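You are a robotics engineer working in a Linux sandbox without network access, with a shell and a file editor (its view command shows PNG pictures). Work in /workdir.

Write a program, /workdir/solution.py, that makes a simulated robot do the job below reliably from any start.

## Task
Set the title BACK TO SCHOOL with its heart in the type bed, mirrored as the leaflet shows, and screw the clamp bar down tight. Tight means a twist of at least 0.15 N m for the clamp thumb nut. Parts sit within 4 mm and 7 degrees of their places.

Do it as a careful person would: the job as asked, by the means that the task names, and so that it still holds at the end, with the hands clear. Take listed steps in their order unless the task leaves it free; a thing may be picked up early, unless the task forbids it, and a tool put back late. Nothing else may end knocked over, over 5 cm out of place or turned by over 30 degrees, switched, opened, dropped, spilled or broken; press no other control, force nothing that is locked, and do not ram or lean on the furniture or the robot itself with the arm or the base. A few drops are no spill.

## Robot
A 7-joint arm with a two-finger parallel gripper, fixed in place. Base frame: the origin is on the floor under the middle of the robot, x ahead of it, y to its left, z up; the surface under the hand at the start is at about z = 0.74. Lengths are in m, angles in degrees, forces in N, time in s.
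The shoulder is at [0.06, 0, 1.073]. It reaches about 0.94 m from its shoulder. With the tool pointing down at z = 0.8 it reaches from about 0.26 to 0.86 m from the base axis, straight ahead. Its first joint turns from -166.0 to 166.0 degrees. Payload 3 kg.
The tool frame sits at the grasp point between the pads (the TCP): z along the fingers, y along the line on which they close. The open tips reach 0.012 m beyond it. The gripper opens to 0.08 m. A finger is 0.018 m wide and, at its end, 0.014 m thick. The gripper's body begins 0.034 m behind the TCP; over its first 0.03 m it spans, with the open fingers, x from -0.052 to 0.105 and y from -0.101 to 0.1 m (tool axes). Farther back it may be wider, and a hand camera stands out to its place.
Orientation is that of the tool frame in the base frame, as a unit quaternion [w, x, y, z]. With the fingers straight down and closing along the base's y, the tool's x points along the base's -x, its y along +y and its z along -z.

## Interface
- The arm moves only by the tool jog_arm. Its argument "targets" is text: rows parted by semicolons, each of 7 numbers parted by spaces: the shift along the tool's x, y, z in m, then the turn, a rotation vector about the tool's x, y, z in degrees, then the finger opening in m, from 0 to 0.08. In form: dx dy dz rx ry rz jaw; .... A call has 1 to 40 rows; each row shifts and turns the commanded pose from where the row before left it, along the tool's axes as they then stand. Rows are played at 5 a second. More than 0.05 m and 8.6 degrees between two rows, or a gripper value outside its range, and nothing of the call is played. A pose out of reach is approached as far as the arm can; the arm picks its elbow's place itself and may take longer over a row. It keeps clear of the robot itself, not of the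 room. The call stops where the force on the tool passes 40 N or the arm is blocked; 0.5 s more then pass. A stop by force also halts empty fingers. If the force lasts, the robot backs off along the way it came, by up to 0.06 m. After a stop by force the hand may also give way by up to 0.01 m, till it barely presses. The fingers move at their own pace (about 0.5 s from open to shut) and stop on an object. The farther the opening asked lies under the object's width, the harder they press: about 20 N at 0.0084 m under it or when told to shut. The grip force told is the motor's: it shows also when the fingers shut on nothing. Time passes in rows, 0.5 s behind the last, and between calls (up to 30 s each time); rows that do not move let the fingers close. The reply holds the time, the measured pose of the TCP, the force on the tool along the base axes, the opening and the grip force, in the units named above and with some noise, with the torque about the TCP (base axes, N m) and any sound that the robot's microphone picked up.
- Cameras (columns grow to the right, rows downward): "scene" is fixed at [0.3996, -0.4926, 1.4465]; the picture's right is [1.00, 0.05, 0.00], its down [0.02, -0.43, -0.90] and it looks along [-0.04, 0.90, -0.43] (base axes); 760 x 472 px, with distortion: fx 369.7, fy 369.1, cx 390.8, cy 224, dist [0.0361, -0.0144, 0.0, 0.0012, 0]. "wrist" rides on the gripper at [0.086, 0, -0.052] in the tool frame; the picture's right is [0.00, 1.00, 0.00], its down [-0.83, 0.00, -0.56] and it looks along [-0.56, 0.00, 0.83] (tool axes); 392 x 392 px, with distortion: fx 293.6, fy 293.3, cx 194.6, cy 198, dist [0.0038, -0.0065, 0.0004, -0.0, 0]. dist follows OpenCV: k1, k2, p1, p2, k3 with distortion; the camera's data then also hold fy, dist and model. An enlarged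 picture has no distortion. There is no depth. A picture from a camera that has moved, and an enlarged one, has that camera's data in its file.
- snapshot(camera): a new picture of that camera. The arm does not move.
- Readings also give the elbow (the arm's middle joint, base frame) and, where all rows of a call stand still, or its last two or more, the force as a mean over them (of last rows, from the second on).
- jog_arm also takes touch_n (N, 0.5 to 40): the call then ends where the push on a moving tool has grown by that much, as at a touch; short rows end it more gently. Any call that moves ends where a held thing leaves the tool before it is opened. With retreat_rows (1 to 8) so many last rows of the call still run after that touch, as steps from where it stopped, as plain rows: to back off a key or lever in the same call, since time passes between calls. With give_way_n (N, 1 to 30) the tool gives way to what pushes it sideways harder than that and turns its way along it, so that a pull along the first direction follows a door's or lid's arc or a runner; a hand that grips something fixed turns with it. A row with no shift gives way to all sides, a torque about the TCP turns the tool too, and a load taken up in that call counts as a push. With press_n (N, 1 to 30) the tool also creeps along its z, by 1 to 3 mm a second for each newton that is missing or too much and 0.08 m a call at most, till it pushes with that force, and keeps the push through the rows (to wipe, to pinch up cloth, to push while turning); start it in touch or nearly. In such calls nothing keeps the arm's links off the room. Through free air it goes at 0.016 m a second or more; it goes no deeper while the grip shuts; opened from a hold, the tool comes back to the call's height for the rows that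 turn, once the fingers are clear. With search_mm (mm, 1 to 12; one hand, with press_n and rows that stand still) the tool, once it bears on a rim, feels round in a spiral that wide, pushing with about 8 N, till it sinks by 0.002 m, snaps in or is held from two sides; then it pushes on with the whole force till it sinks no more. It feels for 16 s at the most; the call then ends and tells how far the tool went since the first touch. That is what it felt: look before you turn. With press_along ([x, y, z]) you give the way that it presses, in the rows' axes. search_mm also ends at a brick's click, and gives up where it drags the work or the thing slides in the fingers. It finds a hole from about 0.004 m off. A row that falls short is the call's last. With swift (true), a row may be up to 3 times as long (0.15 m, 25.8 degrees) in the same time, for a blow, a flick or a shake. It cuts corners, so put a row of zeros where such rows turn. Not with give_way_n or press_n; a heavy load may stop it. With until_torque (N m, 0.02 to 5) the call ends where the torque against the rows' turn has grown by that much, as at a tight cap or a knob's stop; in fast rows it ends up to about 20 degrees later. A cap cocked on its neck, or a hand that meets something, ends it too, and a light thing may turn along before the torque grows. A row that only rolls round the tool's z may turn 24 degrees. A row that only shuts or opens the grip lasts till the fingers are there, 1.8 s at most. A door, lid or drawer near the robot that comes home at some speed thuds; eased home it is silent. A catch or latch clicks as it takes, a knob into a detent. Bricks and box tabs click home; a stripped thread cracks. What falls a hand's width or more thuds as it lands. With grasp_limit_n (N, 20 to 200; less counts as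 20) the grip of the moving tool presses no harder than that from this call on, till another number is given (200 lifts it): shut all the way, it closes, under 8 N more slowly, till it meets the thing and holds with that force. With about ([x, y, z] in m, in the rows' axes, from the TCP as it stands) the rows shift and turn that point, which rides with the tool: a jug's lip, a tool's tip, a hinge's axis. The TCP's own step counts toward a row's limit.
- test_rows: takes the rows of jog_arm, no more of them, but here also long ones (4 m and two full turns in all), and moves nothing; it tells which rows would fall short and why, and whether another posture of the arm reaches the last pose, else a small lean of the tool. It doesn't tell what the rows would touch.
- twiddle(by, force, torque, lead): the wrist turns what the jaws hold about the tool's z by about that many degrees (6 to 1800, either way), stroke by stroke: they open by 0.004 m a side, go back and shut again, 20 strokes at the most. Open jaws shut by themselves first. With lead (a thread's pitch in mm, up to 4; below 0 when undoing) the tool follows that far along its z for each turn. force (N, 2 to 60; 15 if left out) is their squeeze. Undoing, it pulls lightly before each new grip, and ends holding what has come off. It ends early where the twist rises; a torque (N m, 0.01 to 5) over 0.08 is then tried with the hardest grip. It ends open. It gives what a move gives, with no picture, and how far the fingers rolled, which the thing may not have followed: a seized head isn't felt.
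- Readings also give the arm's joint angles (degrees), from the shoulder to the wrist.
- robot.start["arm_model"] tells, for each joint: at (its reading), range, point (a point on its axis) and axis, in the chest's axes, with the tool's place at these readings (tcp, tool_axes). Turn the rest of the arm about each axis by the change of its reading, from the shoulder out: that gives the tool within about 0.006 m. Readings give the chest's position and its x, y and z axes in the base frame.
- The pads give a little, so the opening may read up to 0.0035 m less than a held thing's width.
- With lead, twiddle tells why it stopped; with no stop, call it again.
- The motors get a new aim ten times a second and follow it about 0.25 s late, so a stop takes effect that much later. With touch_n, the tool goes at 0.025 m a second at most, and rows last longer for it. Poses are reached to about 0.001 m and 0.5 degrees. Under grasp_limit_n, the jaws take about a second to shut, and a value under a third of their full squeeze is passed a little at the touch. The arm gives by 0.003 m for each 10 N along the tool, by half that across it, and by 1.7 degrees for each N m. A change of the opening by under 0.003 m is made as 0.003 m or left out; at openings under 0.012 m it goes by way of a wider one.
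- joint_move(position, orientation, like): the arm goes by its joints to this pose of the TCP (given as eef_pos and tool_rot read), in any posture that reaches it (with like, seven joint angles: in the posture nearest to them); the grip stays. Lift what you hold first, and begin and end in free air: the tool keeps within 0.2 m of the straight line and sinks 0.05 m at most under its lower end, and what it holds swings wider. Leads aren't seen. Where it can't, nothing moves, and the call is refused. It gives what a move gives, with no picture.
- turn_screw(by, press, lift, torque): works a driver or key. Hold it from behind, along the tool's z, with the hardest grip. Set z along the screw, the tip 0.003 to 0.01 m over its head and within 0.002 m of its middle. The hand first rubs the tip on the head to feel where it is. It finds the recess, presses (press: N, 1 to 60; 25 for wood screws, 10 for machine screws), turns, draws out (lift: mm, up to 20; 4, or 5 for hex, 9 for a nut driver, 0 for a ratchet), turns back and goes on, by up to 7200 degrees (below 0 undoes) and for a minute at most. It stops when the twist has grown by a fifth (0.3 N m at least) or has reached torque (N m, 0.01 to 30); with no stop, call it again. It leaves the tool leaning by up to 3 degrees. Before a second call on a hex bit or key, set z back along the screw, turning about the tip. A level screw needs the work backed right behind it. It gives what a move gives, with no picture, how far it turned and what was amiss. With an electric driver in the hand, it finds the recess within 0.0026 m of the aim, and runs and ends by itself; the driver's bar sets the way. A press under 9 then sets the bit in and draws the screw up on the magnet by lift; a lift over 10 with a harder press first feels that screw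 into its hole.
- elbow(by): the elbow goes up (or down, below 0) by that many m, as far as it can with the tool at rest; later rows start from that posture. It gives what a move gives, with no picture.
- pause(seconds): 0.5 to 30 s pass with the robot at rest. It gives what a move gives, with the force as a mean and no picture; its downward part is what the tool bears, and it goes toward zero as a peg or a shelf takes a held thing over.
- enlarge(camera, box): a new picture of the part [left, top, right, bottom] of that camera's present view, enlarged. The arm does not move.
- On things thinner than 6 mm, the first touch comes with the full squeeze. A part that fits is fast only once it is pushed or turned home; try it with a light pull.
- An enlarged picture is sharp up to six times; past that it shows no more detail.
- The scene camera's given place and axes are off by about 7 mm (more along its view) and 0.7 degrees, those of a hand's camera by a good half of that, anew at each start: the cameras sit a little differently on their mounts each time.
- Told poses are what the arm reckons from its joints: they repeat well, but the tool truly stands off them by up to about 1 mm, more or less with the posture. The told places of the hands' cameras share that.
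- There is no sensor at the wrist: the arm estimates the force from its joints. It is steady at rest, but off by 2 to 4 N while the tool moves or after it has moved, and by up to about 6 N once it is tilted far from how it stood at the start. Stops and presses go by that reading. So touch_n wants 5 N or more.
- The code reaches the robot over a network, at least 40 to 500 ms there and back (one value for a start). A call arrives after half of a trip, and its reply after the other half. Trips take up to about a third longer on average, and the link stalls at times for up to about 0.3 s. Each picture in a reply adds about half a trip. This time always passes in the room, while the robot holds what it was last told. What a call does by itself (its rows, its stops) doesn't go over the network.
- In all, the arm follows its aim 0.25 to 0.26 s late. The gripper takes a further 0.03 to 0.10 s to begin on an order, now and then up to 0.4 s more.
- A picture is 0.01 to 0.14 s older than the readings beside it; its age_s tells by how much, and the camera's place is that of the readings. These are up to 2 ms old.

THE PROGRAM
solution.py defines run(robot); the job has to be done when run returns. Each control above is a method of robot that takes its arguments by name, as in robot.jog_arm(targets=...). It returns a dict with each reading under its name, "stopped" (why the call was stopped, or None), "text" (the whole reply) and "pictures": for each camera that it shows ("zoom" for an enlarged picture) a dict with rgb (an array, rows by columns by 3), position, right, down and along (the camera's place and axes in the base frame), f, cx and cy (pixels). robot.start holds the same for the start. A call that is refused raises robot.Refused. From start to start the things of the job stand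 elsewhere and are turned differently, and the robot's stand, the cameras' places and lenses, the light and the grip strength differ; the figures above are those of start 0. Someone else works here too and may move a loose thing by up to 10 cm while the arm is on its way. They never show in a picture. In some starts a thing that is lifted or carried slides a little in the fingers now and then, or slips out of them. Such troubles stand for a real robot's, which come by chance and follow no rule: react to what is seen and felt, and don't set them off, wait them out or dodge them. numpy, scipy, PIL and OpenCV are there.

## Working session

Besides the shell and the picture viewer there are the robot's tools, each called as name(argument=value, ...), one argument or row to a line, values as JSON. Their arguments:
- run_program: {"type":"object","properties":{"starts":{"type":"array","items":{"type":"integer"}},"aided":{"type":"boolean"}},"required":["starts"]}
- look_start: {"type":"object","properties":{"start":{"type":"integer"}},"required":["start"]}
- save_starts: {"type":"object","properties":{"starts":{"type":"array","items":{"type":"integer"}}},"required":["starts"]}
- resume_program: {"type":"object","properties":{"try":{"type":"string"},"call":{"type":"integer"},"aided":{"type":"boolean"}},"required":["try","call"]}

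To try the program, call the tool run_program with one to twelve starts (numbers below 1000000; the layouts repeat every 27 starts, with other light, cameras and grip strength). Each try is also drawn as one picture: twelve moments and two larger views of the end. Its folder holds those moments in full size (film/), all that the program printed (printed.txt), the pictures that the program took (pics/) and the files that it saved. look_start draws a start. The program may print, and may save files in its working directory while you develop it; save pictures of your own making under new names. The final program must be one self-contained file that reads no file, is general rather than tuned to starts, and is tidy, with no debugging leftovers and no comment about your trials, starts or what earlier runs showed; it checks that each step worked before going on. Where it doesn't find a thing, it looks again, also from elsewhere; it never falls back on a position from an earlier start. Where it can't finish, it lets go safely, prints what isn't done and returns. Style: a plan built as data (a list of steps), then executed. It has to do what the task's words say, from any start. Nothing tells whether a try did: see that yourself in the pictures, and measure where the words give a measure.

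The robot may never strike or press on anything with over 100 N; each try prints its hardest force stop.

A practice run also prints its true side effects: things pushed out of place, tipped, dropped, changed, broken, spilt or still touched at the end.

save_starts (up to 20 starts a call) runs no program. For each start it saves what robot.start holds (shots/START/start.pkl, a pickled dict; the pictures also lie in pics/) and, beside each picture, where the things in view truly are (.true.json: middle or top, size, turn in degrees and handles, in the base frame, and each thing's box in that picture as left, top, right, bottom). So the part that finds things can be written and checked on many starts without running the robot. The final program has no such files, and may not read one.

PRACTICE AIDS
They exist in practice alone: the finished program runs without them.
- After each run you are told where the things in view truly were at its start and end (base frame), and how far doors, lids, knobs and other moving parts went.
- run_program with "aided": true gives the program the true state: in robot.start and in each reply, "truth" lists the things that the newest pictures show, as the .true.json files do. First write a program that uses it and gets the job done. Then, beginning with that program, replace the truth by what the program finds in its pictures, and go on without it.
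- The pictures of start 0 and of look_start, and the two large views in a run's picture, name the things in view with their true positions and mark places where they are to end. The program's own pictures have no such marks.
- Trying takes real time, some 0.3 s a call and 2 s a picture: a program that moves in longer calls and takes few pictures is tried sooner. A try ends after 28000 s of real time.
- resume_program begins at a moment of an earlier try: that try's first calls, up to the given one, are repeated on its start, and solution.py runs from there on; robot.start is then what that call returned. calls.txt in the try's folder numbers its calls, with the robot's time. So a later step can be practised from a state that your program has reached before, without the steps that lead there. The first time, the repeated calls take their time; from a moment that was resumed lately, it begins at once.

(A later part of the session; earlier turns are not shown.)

```bash
cd /workdir && cat src/30_vision.py src/40_shapes.py
```

```text
# --------------------------------------------------------------------------------------
# Pictures, and fitting a shape's edges to them
# --------------------------------------------------------------------------------------


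class View:
    """An undistorted picture with the pose of the camera that took it."""

    def __init__(self, picture, correction=np.eye(4), cast=0.0):
        self.rgb = np.asarray(picture["rgb"])
        self.size = np.array(self.rgb.shape[1::-1])
        self.f = picture["f"]
        self.centre = np.array([picture["cx"], picture["cy"]]) - 0.5
        u, _, v = np.linalg.svd(np.array([picture[k] for k in ("right", "down", "along")]).T)
        self.told = pose_of(picture["position"], u @ v)
        self.pose = self.told @ correction
        self.tool = self.told @ inv(CAMERA_MOUNT)
        self.smooth = cv2.GaussianBlur(self.rgb.astype(np.float32), (0, 0), 0.7)
        logs = np.log(self.smooth + 8)
        self.redness = logs[..., 0] - logs[..., 1]
        self.warmth = logs[..., 1] - logs[..., 2] + 0.12 * (logs[..., 1] - np.log(200)) - cast
        self.red = self.redness > 0.58
        self.teal = (self.redness < -0.15) & (self.smooth[..., 1] > 30)
        self.brass = (self.warmth > 0.62) & ~self.red
        self.wood = (self.warmth > 0.21) & ~self.red & ~self.brass
        self.screens = []  # boxes (pose, low, high) that hide whatever lies behind them

    def behind(self, boxes):
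        """The same view with more screens."""
        view = copy.copy(self)
        view.screens = self.screens + boxes
        return view

    @property
    def eye(self):
        return self.pose[:3, 3]

    def project(self, points):
        local = (np.asarray(points, float) - self.eye) @ self.pose[:3, :3]
        return local[..., :2] / np.maximum(local[..., 2:], 1e-3) * self.f + self.centre

    def onto_plane(self, pixels, point, normal=Z):
        flat = (np.asarray(pixels, float) - self.centre) / self.f
        rays = flat @ self.pose[:3, :2].T + self.pose[:3, 2]
        return self.eye + rays * (np.dot(point - self.eye, normal) / (rays @ normal))[..., None]

    def shows(self, points, margin=3):
        points = np.atleast_2d(points)
        pixels = self.project(points)
        shown = ((pixels >= margin) & (pixels <= self.size - 1 - margin)).all(1)
        for pose, low, high in self.screens:
            back = inv(pose)
            shown &= ~behind_box(apply(back, points), apply(back, self.eye), low, high)
        return shown

    def outline(self, boxes):
        """The mask of the pixels that these boxes cover."""
        mask = np.zeros(self.rgb.shape[:2], np.uint8)
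        for pose, low, high in boxes:
            pixels = np.clip(self.project(apply(pose, box_corners(low, high))), -2e4, 2e4)
            cv2.fillConvexPoly(mask, cv2.convexHull(np.round(pixels).astype(np.int32)), 1)
        return mask > 0

    def scale(self, point):
        """Pixels per metre at a point."""
        return self.f / max(0.02, np.dot(point - self.eye, self.pose[:3, 2]))


def sample(image, pixels):
    pixels = pixels.astype(np.float32)
    return cv2.remap(image, pixels[..., 0], pixels[..., 1], cv2.INTER_LINEAR, borderMode=cv2.BORDER_REPLICATE)


def blobs(mask, least=1):
    """The pixels (column, row) of each connected part of a mask, largest first."""
    count, labels, stats, _ = cv2.connectedComponentsWithStats(mask.astype(np.uint8))
    order = sorted(range(1, count), key=lambda k: -stats[k, cv2.CC_STAT_AREA])
    return [np.argwhere(labels == k)[:, ::-1] for k in order if stats[k, cv2.CC_STAT_AREA] >= least]


class EdgeSearch:
    """What a view shows near one kind of a shape's lines: colour steps, dark grooves or the borders of red."""

    KINDS = ("edges", "grooves", "borders")

    def __init__(self, view, shape, pose, reach, kind):
        points, tangents = getattr(shape, kind)(apply(inv(pose), view.eye))
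        shown = view.shows(apply(pose, points))
        self.view, self.points = view, points[shown]
        if not shown.any():
            return
        world = apply(pose, self.points)
        self.scales = view.f / ((world - view.eye) @ view.pose[:3, 2])
        self.pixels = view.project(world)
        along = unit(view.project(world + 1e-4 * tangents[shown] @ pose[:3, :3].T) - self.pixels)
        self.across = along[:, ::-1] * [1, -1]
        half = int(np.clip(reach * np.median(self.scales), 3, 80)) + 4
        offsets = np.arange(-half, half + 1.0)
        line = self.pixels[:, None] + self.across[:, None] * offsets[:, None]
        colours = np.mean([sample(view.smooth, line + k * along[:, None]) for k in (-3, -1.5, 0, 1.5, 3)], axis=0)
        if kind == "grooves":
            width = max(0.8, 0.3 * MM * np.median(self.scales))
            step = np.maximum(0, np.diff(gaussian_filter1d(colours.sum(2), width), 2) * (1 + width**2))
        else:
            step = norm(colours[:, 2:] - colours[:, :-2], axis=2)
        before, here, after = step[:, :-2], step[:, 1:-1], step[:, 2:]
        peak = (here >= before) & (here > after) & (here > 0.2 * maximum_filter1d(here, 11))
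        if kind == "borders":
            redness = sample(view.redness, line)
            inside, outside = redness[:, 4:], redness[:, :-4]
            peak &= (inside > 0.45) & (outside < 0.6) & (inside > outside + 0.15)
        faint = 2.0 + 0.03 * colours.mean(axis=(1, 2))[:, None]
        strength = np.where(peak, here**2 / (here**2 + faint**2) * np.minimum(here / (8 * faint), 1) ** 0.5, 0)
        at = offsets[2:-2] + 0.5 * (before - after) / np.where(peak, before - 2 * here + after, -1e9)
        best = np.argsort(-strength, axis=1)[:, :8]
        self.strength = np.take_along_axis(strength, best, 1)
        self.at = np.take_along_axis(at, best, 1)

    def offsets(self, pose):
        return ((self.view.project(apply(pose, self.points)) - self.pixels) * self.across).sum(1)

    def match(self, pose, spread):
        """For each sample: how far off its edge lies, in pixels, and how surely there is one."""
        gaps = self.at - self.offsets(pose)[:, None]
        width = np.maximum(spread * self.scales, 0.8)[:, None]
        weights = self.strength * np.exp(-0.5 * (gaps / width) ** 2)
        total = weights.sum(1)
        return (weights * gaps).sum(1) / (total + 1e-9), total / (total + 0.12)

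    def slopes(self, pose):
        here = self.offsets(pose)
        return np.column_stack([(self.offsets(pose @ nudge) - here) / 1e-5 for nudge in NUDGES])


NUDGES = [from_twist(1e-5 * row) for row in np.eye(6)]


def fit_edges(views, shape, pose, doubt, spreads):
    """Moves a shape from a guessed pose until its edges lie on those in the views.

    doubt tells how far off the guess may be (mm along, then degrees about, the shape's axes);
    spreads tells, round by round, how far from its edge a sample may lie (mm).
    Returns the pose and the share of the shape's edges that the views bear out.
    """
    guess = pose
    stiffness = np.diag(1 / np.r_[np.multiply(doubt[:3], MM), np.radians(doubt[3:])] ** 2)
    support = 0.0
    for spread in np.multiply(spreads, MM):
        searches = [EdgeSearch(view, shape, pose, 3 * spread, kind) for view in views for kind in EdgeSearch.KINDS]
        searches = [search for search in searches if len(search.points)]
        if sum(len(search.points) for search in searches) < 20:
            return pose, 0.0
        slopes = [search.slopes(pose) for search in searches]
        for _ in range(5):
            matrix, pull, sureness = stiffness.copy(), stiffness @ to_twist(inv(pose) @ guess), []
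            for search, slope in zip(searches, slopes):
                gap, sure = search.match(pose, spread)
                weight = sure / np.maximum(spread * search.scales, 1.0) ** 2
                matrix += slope.T @ (slope * weight[:, None])
                pull += slope.T @ (gap * weight)
                sureness.append(sure)
            pose = pose @ from_twist(np.linalg.solve(matrix, pull))
            support = float(np.concatenate(sureness).mean())
    return pose, support


def best_fit(views, shape, guesses, doubt, spreads):
    return max((fit_edges(views, shape, guess, doubt, spreads) for guess in guesses), key=lambda fit: fit[1])


# --------------------------------------------------------------------------------------
# Shapes: the solid boxes of each thing, and the edges that an eye sees of it
# --------------------------------------------------------------------------------------


class Pinch:
    """Two opposite faces of a box (mm) that the pads may take, and a box whose faces they must keep off."""

    def __init__(self, axis, box, keep_off=None):
        self.axis = np.eye(3)[axis]
        self.centre, self.width = np.mean(box, axis=0) * MM, np.ptp(box, axis=0)[axis] * MM
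        self.faces = self._faces(axis, *box)
        self.keep_off = np.vstack(self._faces(axis, *keep_off)) if keep_off else np.zeros((0, 3))

    @staticmethod
    def _faces(axis, low, high):
        steps = [np.arange(a + 0.5, b, 1.0) for a, b in zip(low, high)]
        return MM * np.array([list(itertools.product(*steps[:axis], [at], *steps[axis + 1:]))
                              for at in (low[axis], high[axis])])


class Shape:
    name = "thing"
    bevel = 0.15 * MM
    twins = (np.eye(4),)  # turns that leave it looking the same
    misfits = tuple(itertools.product((0, -6, 6, -12, 12, -17, 17), (0, -12, 12, -22, 22)))  # of a grip: roll, skew

    def __init__(self, boxes):
        self.boxes = np.array(boxes, float) * MM
        self.corners = np.vstack([box_corners(*box) for box in self.boxes])
        self.middle = (self.corners.min(0) + self.corners.max(0)) / 2

    def box_lines(self, boxes, eye):
        return [ends - self.bevel * (a + b) for box in boxes for ends, a, b in box_edges(*box)
                if max(unit(eye - ends[0]) @ a, unit(eye - ends[0]) @ b) > 0.05]

    @staticmethod
    def unhidden(samples, boxes, eye):
        points, tangents = samples
        hidden = np.any([behind_box(points, eye, low + 0.3 * MM, high - 0.3 * MM) for low, high in boxes], axis=0)
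        return points[~hidden], tangents[~hidden]

    def grooves(self, _eye):
        return along_lines([], MM)

    def borders(self, _eye):
        return along_lines([], MM)

    def at(self, pose, margin=0.0):
        return [(pose, low - margin, high + margin) for low, high in self.boxes]

    def resting(self, rotation, point):
        """The pose in which it stands, turned so, with its middle over a point of the floor."""
        middle, lowest = rotation @ self.middle, (self.corners @ rotation[2]).min()
        return pose_of(point - [middle[0], middle[1], lowest], rotation)


def cylinder_sides(centre, radius, low, high, eye):
    aside = radius * unit(np.cross(Z, eye - centre))
    return [(centre + side * aside + low * Z, centre + side * aside + high * Z) for side in (-1, 1)]


class Block(Shape):
    def __init__(self, name):
        self.name = name
        self.loops = [np.array([[*map(int, pair.split(",")), 0] for pair in loop.split()]) * 0.1 * MM
                      for loop in GLYPHS[name].split("|")]
        inked = np.ptp(self.loops[0][:, 0]) / 2 / MM
        half = inked + SIDE_BEARING
        self.width = 2 * half * MM
        foot = (-half, -FOOT_HALF, 0), (half, FOOT_HALF, FOOT_TOP)
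        body = (-half, -BODY_HALF, FOOT_TOP), (half, BODY_HALF, BODY_TOP)
        super().__init__([foot, body, ((-inked, -10, BODY_TOP), (inked, 10, GLYPH_TOP))])
        self.pinches = [Pinch(1, body, keep_off=foot), Pinch(0, ((-half, -BODY_HALF, 2), body[1]))]
        if name == "O":
            self.twins = (np.eye(4), HALF_TURN)
        self.ink = cv2.fillPoly(np.zeros((301, 301), np.uint8), [self._cells(loop) for loop in self.loops], 1)
        lines = [line for loop in self.loops for line in zip(loop, np.roll(loop, -1, axis=0))]
        self.rim, tangents = along_lines(lines, 0.8 * MM, 0.2 * MM)
        normals = np.cross(tangents, Z)
        self.outward = np.where(self._inked(self.rim + 0.3 * MM * normals)[:, None], -normals, normals)

    @staticmethod
    def _cells(points):
        return np.clip(np.round(points[:, :2] / (0.1 * MM)) + 150, 0, 300).astype(np.int32)

    def _inked(self, points):
        cells = self._cells(points)
        return self.ink[cells[:, 1], cells[:, 0]] > 0

    def borders(self, eye):
        """Where red meets wood: at the foot of the walls that face the eye, else at their top."""
        way = eye - self.rim - BODY_TOP * MM * Z
        slope = way / np.maximum(way[:, 2:], 1e-4)
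        facing = ((slope * self.outward).sum(1) > 0)[:, None]
        seen = unit(way)[:, 2] > 0.1
        for rise in (0.7, 1.4, 2.0):
            seen &= ~self._inked(self.rim + MM * (0.4 * self.outward + np.where(facing, rise, -rise) * slope))
        points = self.rim + np.where(facing, BODY_TOP, GLYPH_TOP) * MM * Z
        return points[seen], np.cross(Z, self.outward[seen])

    def edges(self, eye):
        return self.unhidden(along_lines(self.box_lines(self.boxes[:2], eye), 1.2 * MM, MM), self.boxes, eye)


class Bed(Shape):
    name = "bed"

    def __init__(self):
        x, y = BED_HALF
        studs = [((at - STUD_RADIUS, -STUD_RADIUS, BED_TOP), (at + STUD_RADIUS, STUD_RADIUS, STUD_TOP))
                 for at in (-STUD_X, STUD_X)]
        super().__init__([((-x, -y, 0), (x, y, BED_TOP))] + studs)
        self.seams, self.rims = [], []
        for (middle, half), side in itertools.product(POCKETS.values(), (-1, 1)):
            wall, end = middle + side * POCKET_HALF, side * half
            self.seams += [MM * np.array([(k * half, wall, BED_TOP), (k * x, wall, BED_TOP)]) for k in (-1, 1)]
            self.rims += [(MM * np.array([(k * half, wall, BED_TOP) for k in (-1, 1)]), -side * Y, 3 * MM),
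                          (MM * np.array([(end, middle + k * POCKET_HALF, BED_TOP) for k in (-1, 1)]), -side * X, MM)]

    def _pocket_walls(self, eye, thin):
        """A pocket's wall shows as a dark line when seen edge on or from behind, else as a step at its rim."""
        for ends, inward, spacing in self.rims:
            way = eye - ends.mean(0)
            depth = (BED_TOP - POCKET_FLOOR) * MM * (way @ inward > 0)
            if thin == (depth * (way @ inward) < 1.2 * MM * way[2]):
                yield along_lines([ends - self.bevel * (inward + Z) - thin * 0.4 * depth * Z], spacing, 2 * MM)

    def grooves(self, eye):
        seams = along_lines(self.seams - self.bevel * Z, 2 * MM, 2 * MM)
        return self.unhidden(joined(seams, *self._pocket_walls(eye, True)), self.boxes[1:], eye)

    def edges(self, eye):
        samples = [along_lines(self.box_lines(self.boxes[:1], eye), 3 * MM, 2 * MM), *self._pocket_walls(eye, False)]
        for foot in np.outer((-STUD_X, STUD_X), MM * X):
            sides = cylinder_sides(foot, STUD_RADIUS * MM, BED_TOP * MM, STUD_TOP * MM, eye)
            samples += [along_lines(sides, 1.5 * MM, MM),
                        along_circle(foot + STUD_TOP * MM * Z, STUD_TIP * MM, 16)]
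        return joined(*samples)


class Bar(Shape):
    name = "bar"
    twins = (np.eye(4), HALF_TURN)

    def __init__(self):
        x, y = BAR_HALF
        super().__init__([((-x, -y, 0), (x, y, TAB_TOP)), ((-BACK_HALF, -y, 0), (BACK_HALF, y, BAR_TOP))])
        self.pinches = [Pinch(1, ((at - 12, -y, 0), (at + 12, y, BAR_TOP))) for at in (0, 20)]

    def edges(self, eye):
        points, tangents = along_lines(self.box_lines(self.boxes[:1], eye), 2 * MM, 2 * MM)
        on_tab = np.abs(points[:, 0]) > BACK_HALF * MM
        holes = [along_circle(np.array([at, 0, TAB_TOP]) * MM, HOLE_RADIUS * MM, 16) for at in (-STUD_X, STUD_X)]
        back = along_lines(self.box_lines(self.boxes[1:], eye), 2.5 * MM, MM)
        return self.unhidden(joined((points[on_tab], tangents[on_tab]), back, *holes), self.boxes, eye)


class Nut(Shape):
    name = "nut"
    twins = tuple(pose_of(rotation=turn(Z, yaw)) for yaw in range(0, 360, 15))
    misfits = ((0, 0),)

    def __init__(self):
        super().__init__([((-NUT_RADIUS, -NUT_RADIUS, 0), (NUT_RADIUS, NUT_RADIUS, NUT_TOP))])
        self.corners = np.vstack([along_circle(z * MM * Z, NUT_RADIUS * MM, 16)[0] for z in (0, NUT_TOP)])
        self.pinches = [Pinch(1, ((-6, -NUT_RADIUS, 0), (6, NUT_RADIUS, NUT_TOP)))]

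    def edges(self, eye):
        top = NUT_TOP * MM * Z
        points, tangents = along_circle(0.8 * MM * Z, (NUT_RADIUS - 0.15) * MM, 48)
        near = (unit(points) * unit(eye - points)).sum(1) > 0.15
        sides = cylinder_sides(np.zeros(3), (NUT_RADIUS - 0.1) * MM, MM, (NUT_TOP - 1) * MM, eye)
        return joined(along_circle(top, NUT_FACE * MM, 48), along_circle(top, NUT_BORE * MM, 32),
                      (points[near], tangents[near]), along_lines(sides, MM, 0.5 * MM))


class Mat(Shape):
    def __init__(self):
        x, y = MAT_HALF
        super().__init__([((-x, -y, 0), (x, y, MAT_TOP))])

    def edges(self, _eye):
        return along_lines([ends for ends, a, b in box_edges(*self.boxes[0]) if (a + b)[2] > 0], 8 * MM, 5 * MM)


class Fingers(Shape):
    def __init__(self, opening):
        super().__init__(np.divide(finger_boxes(opening), MM))
        self.lines = [(np.multiply(line, MM) + opening / 2 * Y) * [1, side, 1]
                      for line in FINGER_LINES for side in (-1, 1)]

    def edges(self, _eye):
        return along_lines(self.lines, 0.7 * MM, 1.3 * MM)


def finger_boxes(opening):
    return [np.sort((np.multiply(box, MM) + opening / 2 * Y) * [1, side, 1], axis=0)
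            for box in FINGER_BOXES for side in (-1, 1)]


BLOCKS = {name: Block(name) for name in GLYPHS}
BED, BAR, NUT, MAT = Bed(), Bar(), Nut(), Mat()
HAND = Shape(HAND_BOXES)
CHIP, LUMP = Shape([((-9, -9, 0), (9, 9, 9))]), Shape([((-17, -17, 0), (17, 17, 26))])
```

```bash
cd /workdir && cat src/45_finding.py src/50_arm.py
```

```text
# --------------------------------------------------------------------------------------
# Recognising things in pictures
# --------------------------------------------------------------------------------------


@dataclass(eq=False)
class Thing:
    shape: Shape
    pose: np.ndarray
    match: float = 1.0  # how well the picture bore it out, 0 to 1
    legible: bool = True  # false for a block whose letter faces away
    placed: bool = False

    @property
    def middle(self):
        return apply(self.pose, self.shape.middle)

    @property
    def corners(self):
        return apply(self.pose, self.shape.corners)

    @property
    def boxes(self):
        return self.shape.at(self.pose)


def find_mat(view):
    """The cutting mat's rough pose, with y pointing away from the robot."""
    teal = cv2.morphologyEx(view.teal.astype(np.uint8), cv2.MORPH_CLOSE, np.ones((3, 3)))
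    patches = [view.onto_plane(blob, (TABLE + MAT_TOP * MM) * Z)[:, :2].astype(np.float32)
               for blob in blobs(teal, 50)]
    points = np.zeros((0, 2), np.float32)
    for patch in patches:
        more = np.vstack([points, patch])
        if (np.sort(cv2.minAreaRect(more)[1]) < np.sort(MAT_HALF) * 2 * MM + 0.05).all():
            points = more
    if len(points) < 500:
        return None
    centre, (width, height), angle = cv2.minAreaRect(points)
    outward = heading(centre) - 90
    return pose_of([*centre, TABLE], turn(Z, outward + wrap(angle + 90 * (width < height) - outward, 180)))


class Patch:
    """The red and the wooden pixels around a point, for comparing with a block's silhouette."""

    def __init__(self, view, point, cells):
        self.view, self.cells = view, cells
        self.step = 0.056 * view.scale(point) / cells
        self.origin = view.project(point) - self.step * cells / 2
        pixels = self.origin + self.step * np.dstack(np.meshgrid(*[np.arange(cells)] * 2))
        self.red, self.whole, hidden = (sample(mask.astype(np.float32), pixels) > 0.5
                                        for mask in (view.red, view.red | view.wood, view.outline(view.screens)))
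        self.shown = ~hidden & ((pixels >= 0) & (pixels < view.size)).all(2)
        self.whole = self._middle_part(self.whole & self.shown)
        self.red &= self.whole
        self.red_weight = min(0.7, 12 * self.red.mean() + 0.05)

    def _middle_part(self, mask):
        brush = np.ones((self.cells // 30 | 1,) * 2, np.uint8)
        solid = cv2.morphologyEx(mask.astype(np.uint8), cv2.MORPH_CLOSE, brush)
        count, labels = cv2.connectedComponents(cv2.morphologyEx(solid, cv2.MORPH_OPEN, brush))
        inner = labels[self.cells // 3:-self.cells // 3, self.cells // 3:-self.cells // 3]
        return (labels == 1 + np.bincount(inner.ravel(), minlength=count + 1)[1:].argmax()) & self.shown

    def _fixed(self, pose, points):
        return np.round((self.view.project(apply(pose, points)) - self.origin) / self.step * 16).astype(np.int32)

    def paint(self, block, pose):
        canvas = np.zeros((self.cells, self.cells), np.uint8)
        layers = [([cv2.convexHull(self._fixed(pose, block.corners[k:k + 8]))], 1) for k in (0, 8)]
        foot, top = ([self._fixed(pose, loop + z * MM * Z) for loop in block.loops] for z in (BODY_TOP, GLYPH_TOP))
        layers += [([a + (b - a) * k // 4 for a, b in zip(foot, top)], 2) for k in range(5)]
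        for outlines, colour in layers if facing(self.view, pose) > 0 else layers[::-1]:
            cv2.fillPoly(canvas, outlines, colour, shift=4)
        return (canvas == 2) & self.shown, (canvas > 0) & self.shown

    def centred(self, block, pose):
        """The pose shifted, at its height, until the silhouette lies on what is seen."""
        layer = 0 if facing(self.view, pose) > 0.3 else 1
        moments = [cv2.moments(masks[layer].view(np.uint8), True)
                   for masks in ((self.red, self.whole), self.paint(block, pose))]
        if not (moments[0]["m00"] and moments[1]["m00"]):
            return pose
        seen, painted = (np.array([m["m10"], m["m01"]]) / m["m00"] for m in moments)
        middle = apply(pose, block.middle)
        moved = self.view.onto_plane(self.view.project(middle) + self.step * (seen - painted), middle)
        return shifted(pose, moved - middle)

    def likeness(self, block, pose):
        slack = 0.004 * self.cells**2
        red, whole = ((np.count_nonzero(a & b) + slack) / (np.count_nonzero(a | b) + slack)
                      for a, b in zip(self.paint(block, pose), (self.red, self.whole)))
        return self.red_weight * red + (1 - self.red_weight) * whole


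def facing(view, pose):
    """The cosine of the angle under which a view sees a block's letter."""
    return unit(view.eye - apply(pose, GLYPH_TOP * MM * Z)) @ pose[:3, 2]


def standing(ups, step):
    return [turn(Z, yaw) @ (swing(up, Z) if np.any(up[:2]) else turn(X, 90 - 90 * up[2]))
            for up in np.array(ups, float) for yaw in range(0, 360, step)]


UPRIGHT = standing([Z], 8)
TIPPED = standing([turn(Z, way) @ turn(X, 20) @ Z for way in range(0, 360, 45)], 12)
TOPPLED = standing([up for up in itertools.product((-1, 0, 1), repeat=3) if 0 < np.count_nonzero(up) < 3], 12)
GOOD_MATCH, FAIR_MATCH = 0.78, 0.62


def fit_block(view, block, guess, spreads=(1.5, 0.9, 0.5, 0.3, 0.2)):
    pose, support = fit_edges([view], block, guess, (6, 6, 6, 8, 8, 8), spreads)
    likeness = Patch(view, apply(pose, block.middle), 224).likeness(block, pose)
    return Thing(block, pose, (likeness + support) / 2, bool(facing(view, pose) > 0.4))


def polish(view, thing):
    """Fits a block again from poses rocked about its letter, for as long as that does better."""
    top = pose_of(GLYPH_TOP * MM * Z)
    rocks = [top @ pose_of(rotation=turn(turn(Z, way) @ X, 7)) @ inv(top) for way in range(0, 360, 60)]
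    while True:
        best = max((fit_block(view, thing.shape, thing.pose @ rock, (0.6, 0.4, 0.3, 0.2)) for rock in rocks),
                   key=lambda fit: fit.match)
        if best.match < thing.match + 0.005:
            return thing
        thing = best


def reread(view, thing):
    """Tries every letter, both ways up, in a block's place."""
    fits = [fit_block(view, block, thing.pose @ way, (0.4, 0.2, 0.12))
            for block in BLOCKS.values() for way in (np.eye(4), HALF_TURN)]
    return max(fits, key=lambda fit: fit.match)


def recognise_block(view, ground, blocks):
    """The block, out of these, that best explains what stands over a point of the floor."""
    patch, best = Patch(view, ground + 0.013 * Z, 84), None
    for rotations in (UPRIGHT, TIPPED, TOPPLED):
        guesses = [(block, patch.centred(block, block.resting(rotation, ground)))
                   for block in blocks for rotation in rotations]
        guesses.sort(key=lambda guess: -patch.likeness(*guess))
        fits = sorted((fit_block(view, *guess) for guess in guesses[:16]), key=lambda fit: -fit.match)
        best = max([polish(view, fit) for fit in fits[:2]] + [best] * bool(best), key=lambda fit: fit.match)
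        if best.match > GOOD_MATCH and best.legible:
            break
    return best


def recognise_nut(view, ground):
    rotations = [np.eye(3)] + [turn(Z, yaw) @ turn(X, tilt) for tilt in (20, 90) for yaw in range(0, 360, 30)]
    fits = [fit_nut(view, NUT.resting(rotation, ground)) for rotation in rotations]
    return max(fits, key=lambda fit: fit.match + 0.05 * fit.pose[2, 2] ** 20)


def fit_nut(view, guess):
    pose, support = fit_edges([view], NUT, guess, (6, 6, 6, 5, 5, 0.1), (2.5, 1.5, 0.9, 0.5, 0.3, 0.2))
    ring = apply(pose, along_circle(NUT_TOP * MM * Z, 0.85 * NUT_FACE * MM, 36)[0])
    ring = ring[view.shows(ring)]
    brass = sample(view.brass.astype(np.float32), view.project(ring)[None]).mean() if len(ring) else 0
    return Thing(NUT, pose, 0.7 * support + 0.3 * brass)


def steel_places(views, shape, mat, skip):
    """Rough poses where the views show a dark, cold patch of this shape's size, likeliest first."""
    cell = 0.004
    x, y = np.meshgrid(*(np.arange(low, high, cell) for low, high in zip(*WORK_AREA)))
    points = apply(mat, np.dstack([x, y, np.full_like(x, 0.017)]))
    votes, seen = np.zeros(x.shape), np.zeros(x.shape)
    for view in views:
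        steel = np.where(view.teal, view.warmth < -0.14, view.warmth < 0.0) & ~view.red & ~view.outline(skip)
        shown = view.shows(points.reshape(-1, 3)).reshape(x.shape)
        votes += shown * (2 * sample(steel.astype(np.float32), view.project(points)) - 1)
        seen += shown
    steel = (votes / np.maximum(seen, 1)).astype(np.float32)
    offsets = np.dstack(np.meshgrid(*[np.arange(-38, 39) * cell] * 2))
    yaws, scores = np.arange(0, 180, 2), []
    for yaw in yaws:
        outside = box_distance(offsets @ turn(Z, yaw)[:2, :2], *shape.boxes[0, :, :2])
        core, rim = outside == 0, (outside > cell) & (outside < 3.5 * cell)
        scores.append(cv2.filter2D(steel, -1, core / core.sum() - rim / rim.sum(), borderType=cv2.BORDER_CONSTANT))
    score, yaw = np.max(scores, axis=0), yaws[np.argmax(scores, axis=0)]
    for _ in range(3):
        at = np.unravel_index(score.argmax(), score.shape)
        if score[at] > 0.7:
            yield pose_of([*points[at][:2], TABLE + MAT_TOP * MM], mat[:3, :3] @ turn(Z, yaw[at]))
        score[np.hypot(x - x[at], y - y[at]) < 0.03] = 0


def fit_steel(views, shape, guess, spreads, shifts=(0,), ways=(np.eye(4),)):
    """Fits the bed or the bar, starting from several places (mm) across and along it."""
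    guesses = [guess @ way @ pose_of([x * MM, y * MM, 0]) for way in ways for x in shifts for y in shifts]
    return Thing(shape, *best_fit(views, shape, guesses, (6, 6, 4, 3, 3, 3), spreads))


# --------------------------------------------------------------------------------------
# The arm and its camera
# --------------------------------------------------------------------------------------


class Setback(Exception):
    """A step did not work out; it may be tried again."""


def pointing_down(yaw, pitch=0.0):
    """A tool rotation whose camera looks toward the heading yaw; pitch raises the camera's side."""
    return turn(Z, yaw) @ np.diag([-1.0, 1.0, -1.0]) @ turn(Y, pitch)


def lean_and_yaw(pose):
    lean = swing(-Z, pose[:3, 2])
    return Rotation.from_matrix(lean).as_rotvec(), heading(-lean.T @ pose[:3, 0])


def bearing(point):
    return heading(point - SHOULDER)


def wrist_roll(pose):
    """About how far the last joint stands from the middle of its range at this pose."""
    return wrap(bearing(pose[:3, 3]) - lean_and_yaw(pose)[1] - ROLL_MIDDLE)


def stretch(pose):
    """The least distance from the shoulder to the wrist at this pose."""
    way = pose[:3, 3] - WRIST_BEHIND * pose[:3, 2] - SHOULDER
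    along = way @ pose[:3, 2]
    return np.hypot(along, norm(way - along * pose[:3, 2]) - WRIST_ASIDE)


def viewpoint(target, distance, yaw, slant):
    """The tool pose from which the camera looks at a point, slant degrees off the vertical."""
    rotation = pointing_down(yaw, CAMERA_SLANT - slant)
    return pose_of(target - rotation @ apply(CAMERA_MOUNT, distance * Z), rotation)


def between(a, b, share):
    twist = to_twist(inv(a) @ b)
    return a @ from_twist(share * twist)


class Arm:
    """Moves the tool to poses in the base frame and takes pictures with the hand camera."""

    def __init__(self, robot):
        self.robot = robot
        self.reading = robot.start
        self.jaw = min(JAW_OPEN, self.opening)
        self.correction = np.eye(4)  # the camera's true pose in its told one
        self.cast = 0.0  # how much warmer than usual its pictures are
        self.lens = robot.snapshot(camera="wrist")["pictures"]["wrist"]
        self.bias = View(self.lens).tool[:3, 3] - self.reading["eef_pos"]
        self.aim = self.pose

    @property
    def pose(self):
        w, x, y, z = self.reading["tool_rot"]
        return pose_of(self.reading["eef_pos"] + self.bias, Rotation.from_quat([x, y, z, w]).as_matrix())

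    @property
    def opening(self):
        return self.reading["opening"]

    def _text(self, stations):
        rows, last = [], self.aim
        for pose, jaw in stations:
            twist = to_twist(inv(last) @ pose)
            rows.append(" ".join(f"{value:.6f}" for value in (*twist[:3], *np.degrees(twist[3:]), jaw)))
            last = pose
        return "; ".join(rows)

    def play(self, stations, free=True, **options):
        """Plays (pose, opening) rows; returns why they were stopped, or None."""
        for first in range(0, len(stations), 40):
            part = stations[first:first + 40]
            self.reading = self.robot.jog_arm(targets=self._text(part), **options)
            self.aim, self.jaw = part[-1]
            if self.reading["stopped"] or "press_n" in options:
                self.aim = self.pose
                return self.reading["stopped"]
        if free:
            self.aim = between(self.aim, self.pose, 0.35)
        return None

    def move(self, *goals, jaw=None, step=0.04, rest=1, **options):
        """Goes through the goals in straight lines."""
        jaw = self.jaw if jaw is None else float(np.clip(jaw, 0, JAW_OPEN))
        poses = [self.aim]
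        for goal in goals:
            last = poses[-1]
            twist = to_twist(inv(last) @ goal)
            count = int(max(norm(twist[:3]) / step, np.degrees(norm(twist[3:])) / 8.4)) + 1
            poses += [between(last, goal, (k + 1) / count) for k in range(count)]
        return self.play([(pose, jaw) for pose in poses[1:] + [poses[-1]] * rest], **options)

    def set_jaw(self, opening, **options):
        self.move(jaw=opening, rest=3, free=False, **options)

    def strokes(self, middle, count, opening):
        """Turns what stands between the fingers clockwise, stroke by stroke, about a tool pose."""
        def roll(jaw, *angles):
            return [(middle @ pose_of(rotation=turn(Z, angle)), jaw) for angle in angles]

        end, part = STROKE / 2, STROKE / 6
        stroke = roll(0, -end, -part, part, end, end) + roll(opening, end, part, -part, -end, -end)
        return self.move(stroke[0][0], jaw=opening, free=False) or self.play(stroke * count, free=False)

    def twist(self, torque):
        """Turns what stands between the fingers on a little; tells whether it resisted with this torque."""
        self.reading = self.robot.twiddle(by=40, force=60, torque=torque, lead=THREAD_PITCH)
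        self.aim, self.jaw = self.pose, self.opening
        return "torque" in (self.reading["stopped"] or "")

    def route(self, goal, height, start=None):
        """Waypoints up to a height, across, and down to the goal, keeping the last joint in range."""
        if start is None:
            start = self.aim
            joint = self.reading["joint angles"][6] - ROLL_MIDDLE
            roll_from = joint + wrap(wrist_roll(start) - joint)
        else:
            roll_from = wrist_roll(start)
        roll_to = wrist_roll(goal)
        a, b = (np.r_[pose[:2, 3], max(pose[2, 3], height)] for pose in (start, goal))
        lean_from, lean_to = lean_and_yaw(start)[0], lean_and_yaw(goal)[0]
        count = int(max(norm(b - a) / 0.075, abs(roll_to - roll_from - wrap(bearing(b) - bearing(a))) / 23)) + 1
        waypoints = []
        for share in np.linspace(0, 1, count + 1):
            point = a + share * (b - a)
            outward = (point - SHOULDER) * [1, 1, 0]
            if 0 < share < 1:
                point = point + unit(outward) * max(0.0, NEAREST - norm(outward))
            lean = Rotation.from_rotvec(lean_from + share * (lean_to - lean_from)).as_matrix()
            yaw = bearing(point) - ROLL_MIDDLE - (roll_from + share * (roll_to - roll_from))
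            waypoints.append(pose_of(point, lean @ pointing_down(yaw)))
        return waypoints + [goal]

    def reaches(self, waypoints):
        reply = self.robot.test_rows(targets=self._text([(pose, self.jaw) for pose in waypoints]))
        return "would fall short" not in reply

    def settle(self, goal, miss, tries=14):
        """Steps aside and back until the tool happens to stop where miss(pose) is at most 1."""
        for attempt in range(tries):
            note("settle", attempt, md(inv(goal) @ self.pose), miss(self.pose))  # DEV
            if miss(self.pose) <= 1 + 0.06 * attempt:
                return True
            aside = turn(Z, 137 * attempt) @ [1.3 * MM, 0, 1.5 * MM]
            self.move(shifted(goal, aside), shifted(goal, aside), goal, rest=3)
        return miss(self.pose) <= 2

    def look(self, points=None, margin=0.0):
        """A picture by the hand camera, enlarged to what holds these points with a margin around them."""
        lens = self.lens
        size = np.array(lens["rgb"].shape[1::-1])
        low, high = np.zeros(2), size
        if points is not None:
            local = apply(inv(self.pose @ CAMERA_MOUNT @ self.correction), np.atleast_2d(points))
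            depth = np.maximum(local[:, 2:], 0.02)
            pixels = local[:, :2] / depth * lens["f"] + [lens["cx"], lens["cy"]]
            low = np.clip((pixels - margin * lens["f"] / depth).min(0), 0, size)
            high = np.clip((pixels + margin * lens["f"] / depth).max(0), 0, size)
            half = np.clip((high - low).max(), size.min() / 6, size.min()) / 2
            middle = np.clip((low + high) / 2, half, size - half)
            low, high = middle - half, middle + half
        reply = self.robot.enlarge(camera="wrist", box=[int(round(v)) for v in (*low, *high)])
        view = View(reply["pictures"]["zoom"], self.correction, self.cast)
        view.screens = [(view.tool, *box) for box in finger_boxes(self.opening)]
        self.bias = view.tool[:3, 3] - self.reading["eef_pos"]
        return view
```

```bash
cd /workdir && cat src/55_bench.py src/60_looking.py
```

```text
# --------------------------------------------------------------------------------------
# What stands where on the bench, and where the hand has room
# --------------------------------------------------------------------------------------


@dataclass
class Grasp:
    tool: np.ndarray
    part: np.ndarray
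    pinch: Pinch
    opening: float
    ready: bool  # whether the part can be put in its place from this grasp


def within_reach(tool):
    return (stretch(tool) < LONGEST_STRETCH and abs(wrist_roll(tool)) < 155
            and norm((tool[:3, 3] - SHOULDER)[:2]) > NEAREST - 0.05)


def set_down_lean(up):
    """How to lean the tool so that a held part's up (in the tool's axes) stands as upright as it can."""
    pitch = np.clip(np.degrees(np.arctan2(up[0], -up[2])), *PITCH_RANGE)
    roll = np.clip(np.degrees(np.arcsin(np.clip(up[1], -1, 1))), -8, 8)
    return turn(X, -roll) @ turn(Y, pitch)


def leaning_grips(thing):
    """Tool rotations in which the pads can take a thing as it lies, each with a cost."""
    for twin, pinch, (roll, skew) in itertools.product(thing.shape.twins, thing.shape.pinches, thing.shape.misfits):
        part = thing.pose @ twin
        for closing in np.outer((1, -1), part[:3, :3] @ pinch.axis):
            level = pointing_down(heading(closing) - 90 + skew) @ turn(X, roll - np.degrees(np.arcsin(closing[2] * 0.999)))
            if abs(level[2, 1]) > 0.4:
                continue
            for pitch in range(PITCH_RANGE[0], PITCH_RANGE[1] + 1, 5):
                rotation = level @ turn(Y, pitch)
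                up = part[:3, 2] @ rotation
                left = angle_between(set_down_lean(up) @ up, -Z)
                cost = abs(pitch) / 40 + abs(roll) / 6 + abs(skew) / 8 + abs(pinch.centre[0]) / 0.02
                yield cost + max(0, left - 10) / 5, part, pinch, rotation


def deepest_grip(part, pinch, rotation, floor):
    """The tool pose of this rotation whose pads cover most of both faces, or None if they cover too little."""
    centre = apply(part, pinch.centre)
    x, z = MM * np.arange(-14, 14.1, 1.0), MM * np.arange(-22, 4.1, 0.5)

    def covered(points, margin):
        local = (apply(part, points) - centre) @ rotation
        across = np.abs(local[:, 0] - x[:, None]) < (9 + margin) * MM
        along = np.abs(local[:, 2] - z[:, None] - 2.5 * MM) < (8.5 + margin) * MM
        return across.astype(float) @ along.T

    area = np.minimum(*(covered(face, -0.5) for face in pinch.faces)) * (covered(pinch.keep_off, 2.5) == 0)
    tips = np.vstack([box_corners(*box) for box in finger_boxes(pinch.width + 0.008)])
    heights = centre[2] + x[:, None] * rotation[2, 0] + z * rotation[2, 2] + (tips @ rotation[2]).min() - floor
    score = np.minimum(area, 190) * (heights > 0) + 8 * np.minimum(heights / MM, 3) - 0.5 * np.abs(x / MM)[:, None]
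    i, k = np.unravel_index(score.argmax(), score.shape)
    if area[i, k] < 30 or heights[i, k] <= 0:
        return None
    return pose_of(centre + rotation @ [x[i], 0, z[k]], rotation)


class Bench:
    def __init__(self, mat):
        self.mat = mat
        self.things = []

    def loose(self, shape):
        return [thing for thing in self.things if thing.shape is shape and not thing.placed]

    @property
    def bed(self):
        return next(iter(self.loose(BED)), None)

    def move_bed(self, pose):
        change = pose @ inv(self.bed.pose)
        for thing in self.things:
            if thing.placed or thing.shape is BED:
                thing.pose = change @ thing.pose
        self.things = [thing for thing in self.things
                       if thing.placed or not any(other.placed for other in self.standing_with(thing))]

    def standing_with(self, thing):
        """The other small things that are thought to stand in the same spot."""
        return [other for other in self.things if other is not thing and norm(other.middle - thing.middle) < 0.013
                and not {thing.shape, other.shape} & {BED, BAR}]

    def forget(self, *gone):
        self.things = [thing for thing in self.things if thing not in gone]

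    def fixtures(self):
        return [(self.mat @ pose_of(origin, turn(X, lean)), np.array(low), np.array(high))
                for origin, lean, low, high in KEEP_OUT.values()]

    def boxes(self, but=(), margin=0.0):
        return [box for thing in self.things if thing not in but for box in thing.shape.at(thing.pose, margin)]

    def floor(self, point):
        """The point of the table, the mat or the bed that lies under a point."""
        height = TABLE
        for pose, low, high in MAT.at(self.mat) + (self.bed.boxes[:1] if self.bed else []):
            x, y, _ = apply(inv(pose), point)
            if low[0] < x < high[0] and low[1] < y < high[1]:
                height = apply(pose, [x, y, high[2]])[2]
        return np.array([point[0], point[1], height])

    def in_work_area(self, point):
        return box_distance(apply(inv(self.mat), point)[:2], *WORK_AREA) == 0

    def room(self, tool, opening, but=()):
        """By how much the fingers and the hand clear everything, beyond the hand's safety margin."""
        sunk = shifted(self.mat, -1.5 * MM * Z)
        ground = MAT.at(sunk) + [(sunk, np.array([-1, -1, -0.1]), np.array([1, 1, 0]))]
        fingers, hand = [(tool, *box) for box in finger_boxes(opening)], HAND.at(tool, 3.5 * MM)
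        gaps = box_gaps(fingers + hand, ground + self.fixtures() + self.boxes(but))
        gaps[:, :len(ground)] *= 100
        return gaps.min()

    def grasps(self, thing, ready_grips, tool_now):
        """Ways to take a thing, best first: those that let it go straight to its place, then leaning ones."""
        def effort(rotation):
            return abs(wrist_roll(pose_of(thing.middle, rotation)) - wrist_roll(tool_now)) / 300

        def with_room(tool, part, pinch, ready):
            if tool is not None and within_reach(tool):
                width = 2 * np.abs(apply(inv(tool) @ part, pinch.faces)[..., 1]).max()
                for gap in (6 * MM, 3.5 * MM, 1.8 * MM):
                    opening = width + 2 * gap
                    own = box_gaps([(tool, *box) for box in finger_boxes(opening)] + HAND.at(tool), thing.shape.at(part))
                    if own.min() > 0.5 * MM and self.room(tool, opening, [thing]) > gap / 3:
                        return [Grasp(tool, part, pinch, opening, ready)]
            return []

        straight = [(cost + effort((thing.pose @ twin @ grip)[:3, :3]), thing.pose @ twin, grip)
                    for twin in thing.shape.twins for cost, grip in ready_grips]
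        for _, part, grip in sorted(straight, key=lambda option: option[0]):
            yield from with_room(part @ grip, part, thing.shape.pinches[0], True)
        leaning = [(cost + effort(rotation), part, pinch, rotation) for cost, part, pinch, rotation in leaning_grips(thing)
                   if stretch(pose_of(apply(part, pinch.centre), rotation)) < LONGEST_STRETCH + 0.012]
        for _, part, pinch, rotation in sorted(leaning, key=lambda option: option[0]):
            yield from with_room(deepest_grip(part, pinch, rotation, thing.corners[:, 2].min()), part, pinch, False)

    def resting_places(self, thing, grip, opening, tool_now):
        """Tool poses that stand a held thing on a free, level spot within easy reach, nearest first."""
        lean, yaw = set_down_lean(grip[2, :3]), lean_and_yaw(tool_now)[1]
        others = self.fixtures() + self.boxes([thing])
        spots = [self.floor(apply(self.mat, [x, y, 0]))
                 for x in np.arange(-0.36, 0.37, 0.02) for y in np.arange(-0.33, 0.1, 0.02)]
        spots = [spot for spot in spots if 0.45 < norm((spot - SHOULDER)[:2]) < 0.75]
        options = sorted(itertools.product(spots, (0, -30, 30, -60, 60, -90, 90)),
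                         key=lambda option: norm((option[0] - tool_now[:3, 3])[:2]) + abs(option[1]) / 700)
        for margin, (spot, swivel) in itertools.product((0.035, 0.02), options):
            part = thing.shape.resting(pointing_down(yaw + swivel) @ lean @ grip[:3, :3].T, spot)
            if box_gaps(thing.shape.at(part), others).min() < margin:
                continue
            corners = apply(part, thing.shape.corners)
            level = all(abs(self.floor(corner + 0.02 * unit(corner - spot))[2] - spot[2]) < 3 * MM for corner in corners)
            if level and within_reach(part @ grip) and self.room(part @ grip, opening, [thing]) > 0:
                yield part @ grip


# --------------------------------------------------------------------------------------
# Looking for things
# --------------------------------------------------------------------------------------


class Looker:
    """Takes the hand camera around the bench and keeps track of what it finds."""

    def __init__(self, robot):
        self.robot, self.arm = robot, Arm(robot)
        self.bench = None
        self.held, self.grip = None, None  # what the fingers hold, and the tool's pose in its frame
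        self.surveys = 0

    def way_to(self, goal, *beyond):
        """The lowest route to a pose that is clear and within reach, with the poses beyond it; or None."""
        others = self.bench.fixtures() + self.bench.boxes([self.held])

        def clear(tool):
            load = self.held.shape.at(tool @ inv(self.grip)) if self.held else []
            fingers = [(tool, *box) for box in finger_boxes(self.arm.opening)]
            return box_gaps(fingers + HAND.at(tool) + load, others).min() > 0.012

        for height in TABLE + np.array([0.08, 0.13, 0.2, 0.3]):
            route = self.arm.route(goal, height)
            if all(clear(between(a, b, share)) for a, b in zip(route, route[1:-1]) for share in (0.25, 0.5, 0.75, 1)):
                return route if self.arm.reaches(route + list(beyond)) else None
        return None

    def go(self, *goals, **options):
        stopped = self.arm.move(*goals, **{"step": 0.025 if self.held else 0.04, "rest": 2, **options})
        if stopped:
            raise Setback(f"the arm was stopped ({stopped})")

    def travel(self, *choices):
        """Goes to the first of these poses that there is a way to."""
        for goal in filter(within_reach, choices):
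            route = self.way_to(goal)
            if route:
                return self.go(*route)
        raise Setback("the hand finds no clear way")

    def face(self, target, distance, yaw, slant):
        self.travel(*(viewpoint(target, distance, yaw + swivel, slant + more)
                      for swivel in (0, wrap(bearing(target) - yaw)) for more in (0, 8, 16, 24)))

    def calibrate(self):
        """Finds how the hand camera sits on its mount from where it sees the fingertips."""
        self.arm.set_jaw(0.05)
        opening = self.arm.opening
        views = [self.arm.look(apply(self.arm.pose, [0, side * (opening / 2 + 0.008), -0.002]), 0.023)
                 for side in (-1, 1)]
        for view in views:
            view.pose, view.screens = CAMERA_MOUNT, []
        guesses = [pose_of(np.multiply(shift, MM)) for shift in itertools.product(range(-9, 10, 4), repeat=3)]
        pose, support = best_fit(views, Fingers(opening), guesses, (4, 4, 4, 0.4, 0.4, 0.4), (2, 1.2, 0.7, 0.4, 0.2, 0.1))
        note("calib", md(pose), support)  # DEV
        if support < 0.65:
            self.go(shifted(self.arm.aim, [0.03, 0, 0.03]))
            raise Setback("the fingertips do not stand out in the hand camera's picture")
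        self.arm.correction = inv(pose @ CAMERA_MOUNT) @ CAMERA_MOUNT

    def locate_mat(self):
        height, width = self.robot.start["pictures"]["scene"]["rgb"].shape[:2]
        mat = find_mat(View(self.robot.enlarge(camera="scene", box=[0, 0, width, height])["pictures"]["zoom"]))
        if mat is None:
            self.go(shifted(self.arm.aim, 0.08 * Z))
            raise Setback("the cutting mat is not in sight")
        self.bench = Bench(mat)
        views = []
        for x in sorted((-0.22, 0.22), key=lambda x: norm(apply(mat, x * X) - self.arm.pose[:3, 3])):
            self.face(apply(mat, [x, -0.08, 0]), 0.42, heading(mat[:3, 1]), 12)
            views.append(self.arm.look())
        mat, support = fit_edges(views, MAT, mat, (20, 20, 0.01, 0.001, 0.001, 3), (20, 12, 6, 3, 1.5))
        note("mat", md(inv(self.bench.mat) @ mat), support)  # DEV
        if support < 0.5:
            raise Setback("the hand camera does not find the mat's edges")
        self.bench.mat = mat
        self.arm.cast += np.median(np.concatenate([view.warmth[view.teal] for view in views])) + 0.04

    def survey(self):
        """Looks over the whole work area, each time from somewhat different places."""
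        bench = self.bench
        bench.things = [thing for thing in bench.things if thing.placed or thing in (self.held, bench.bed)]
        aside = 0.04 * np.sin(2.0 * self.surveys)
        self.surveys += 1
        side = np.sign(apply(inv(bench.mat), self.arm.pose[:3, 3])[0])
        views = []
        for x, y in ((1, -0.27), (0, -0.27), (-1, -0.27), (-1, 0.02), (0, 0.02), (1, 0.02)):
            target = apply(bench.mat, [0.3 * side * x + aside, y + aside / 2, 0])
            self.face(target, 0.38, heading(bench.mat[:3, 1]) + 500 * aside, 10 + 10 * (y > 0))
            views.append(self.glance())
        for shape in (BED, BAR):
            self.find_steel(shape, views)

    def find_steel(self, shape, views):
        """Looks for the bed or the bar anywhere in these views."""
        bench = self.bench
        known = [thing for thing in bench.things if thing.shape is shape]
        if any(thing.placed or thing is self.held for thing in known):
            return
        skip = bench.fixtures() + (BED.at(bench.bed.pose, 3 * MM) if shape is BAR and bench.bed else [])
        fits = [fit_steel(views, shape, guess, (4, 2.5, 1.5, 1, 1), (-4, 0, 4), (np.eye(4), HALF_TURN))
                for guess in steel_places(views, shape, bench.mat, skip)]
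        best = max(fits, key=lambda fit: fit.match, default=None)
        note("steel", shape.name, [round(f.match, 2) for f in fits], best)  # DEV
        if best and best.match > 0.45:
            if shape is BED and known:
                bench.move_bed(best.pose)
            else:
                bench.forget(*known)
                bench.things.append(best)

    def look(self, points=None, margin=0.0):
        view = self.arm.look(points, margin)
        return view.behind(self.held.shape.at(view.tool @ inv(self.grip), 2 * MM)) if self.held else view

    def glance(self):
        """Takes in the whole view: forgets small things that have gone and names new ones."""
        bench, view = self.bench, self.look()
        warm = view.red | view.wood | view.brass
        for thing in list(bench.things):
            if thing.placed or thing is self.held or thing.shape in (BED, BAR, CHIP):
                continue
            plain = view.shows(thing.corners).all() and view.behind(bench.boxes([thing])).shows(thing.middle)[0]
            if plain and warm[view.outline(thing.boxes)].mean() < 0.25:
                note("gone", thing)  # DEV
                bench.forget(thing)
        rim = [(bench.mat, ends[0] - 4 * MM, ends[1] + 4 * MM) for ends, _, _ in box_edges(*MAT.boxes[0])]
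        for mask, least in ((view.red, 12), (view.brass, 80), (view.wood & ~view.outline(rim), 60)):
            for blob in blobs(mask & ~view.outline(view.screens), 4):
                fresh = ~view.outline(bench.boxes([self.held, bench.bed, *bench.loose(CHIP)], 4 * MM))
                seed = view.onto_plane(blob.mean(0), (TABLE + 0.018) * Z)
                area = len(blob) / (view.scale(seed) * MM) ** 2
                around = seed + box_corners([-0.02, -0.02, -0.008], [0.02, 0.02, 0.008])
                if (area > least and fresh[blob[:, 1], blob[:, 0]].mean() > 0.5 and bench.in_work_area(seed)
                        and view.shows(around).all() and view.behind(bench.fixtures()).shows(seed)[0]
                        and view.scale(seed) > 500 and unit(view.eye - seed)[2] > 0.5):
                    near = np.argwhere(warm & fresh)[:, ::-1]
                    near = near[norm(near - blob.mean(0), axis=1) < 0.022 * view.scale(seed)]
                    ground = bench.floor(view.onto_plane(near.mean(0), bench.floor(seed) + 0.01 * Z))
                    small = mask is not view.red and mask is not view.brass and area < 300
                    self.add(Thing(CHIP, pose_of(ground)) if small else self.identify(ground))
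        return view

    def close_up(self, point, thing=None):
        """An enlarged picture of what stands at a point, with the blocks and nuts around it screened off."""
        around = [other for other in self.bench.things if isinstance(other.shape, (Block, Nut))
                  and other not in (thing, self.held) and norm(other.middle - point) > 0.013]
        return self.look(point, 0.032).behind([box for other in around for box in other.boxes])

    def identify(self, ground):
        view = self.close_up(ground + 0.012 * Z)
        over = view.outline(LUMP.at(pose_of(ground))) & ~view.outline(view.screens)
        if view.brass[over].sum() > 80 * (view.scale(ground) * MM) ** 2 > 2 * view.red[over].sum():
            thing = recognise_nut(view, ground)
        else:
            thing = recognise_block(view, ground, BLOCKS.values())
        note("identify", thing)  # DEV
        if thing.match > FAIR_MATCH and norm(thing.middle - ground) < 0.04:
            return thing
        return Thing(LUMP, pose_of(ground), 0.0, legible=False)

    def add(self, new):
        """Enters a thing in place of what was thought to stand there."""
        same = [thing for thing in self.bench.standing_with(new) if thing is not self.held]
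        if not any(thing.placed for thing in same) and not (same and new.shape is CHIP):
            self.bench.forget(*same)
            self.bench.things.append(new)

    def examine(self, thing):
        """Measures a thing from close by; tells whether it is still there."""
        wide = self.glance()
        if thing not in self.bench.things:
            return False
        if thing.shape is BAR:
            seen = max((fit_steel([wide], BAR, shifted(thing.pose, rise * MM * Z), (3, 2, 1, 0.5, 0.3), (-4, 0, 4))
                        for rise in (-6, 0, 6)), key=lambda fit: fit.match)
        else:
            view, ground = self.close_up(thing.middle, thing), self.bench.floor(thing.middle)
            if thing.shape is NUT:
                seen = max(fit_nut(view, thing.pose), recognise_nut(view, ground), key=lambda fit: fit.match)
            else:
                seen = polish(view, fit_block(view, thing.shape, thing.pose))
                if seen.match < GOOD_MATCH or not thing.legible:
                    seen = max(seen, recognise_block(view, ground, BLOCKS.values()), key=lambda fit: fit.match)
                seen = reread(view, seen)
        note("examine", seen, md(inv(thing.pose) @ seen.pose))  # DEV
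        if seen.match < FAIR_MATCH:
            self.bench.forget(thing)
            return False
        thing.shape, thing.pose, thing.legible = seen.shape, levelled(seen.pose, 1.2), seen.legible
        return True

    def find(self, shape):
        """The nearest loose thing that is, or may be, of this shape; looks further afield until there is one."""
        def candidates():
            sure = [thing for thing in self.bench.loose(shape) if thing.legible]
            unread = [thing for thing in self.bench.things if isinstance(thing.shape, Block) and not thing.legible]
            return sure or (self.bench.loose(shape) or unread) * isinstance(shape, Block)

        for search in (self.look_around, self.visit_lumps, self.survey, self.visit_lumps):
            if not candidates():
                search()
        if not candidates():
            raise Setback(f"the {shape.name} is nowhere to be seen")
        return min(candidates(), key=lambda thing: norm(thing.middle - self.bench.bed.middle))

    def look_around(self):
        """Looks down, from higher up, on the place under the hand."""
        below = self.bench.floor(self.arm.pose[:3, 3])
        self.face(below, 0.33, bearing(below), 12)
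        self.find_steel(BAR, [self.glance()])

    def visit_lumps(self):
        for lump in self.bench.loose(LUMP):
            self.face(lump.middle, 0.2, bearing(lump.middle) + 50, 25)
            self.bench.forget(lump)
            self.glance()
```

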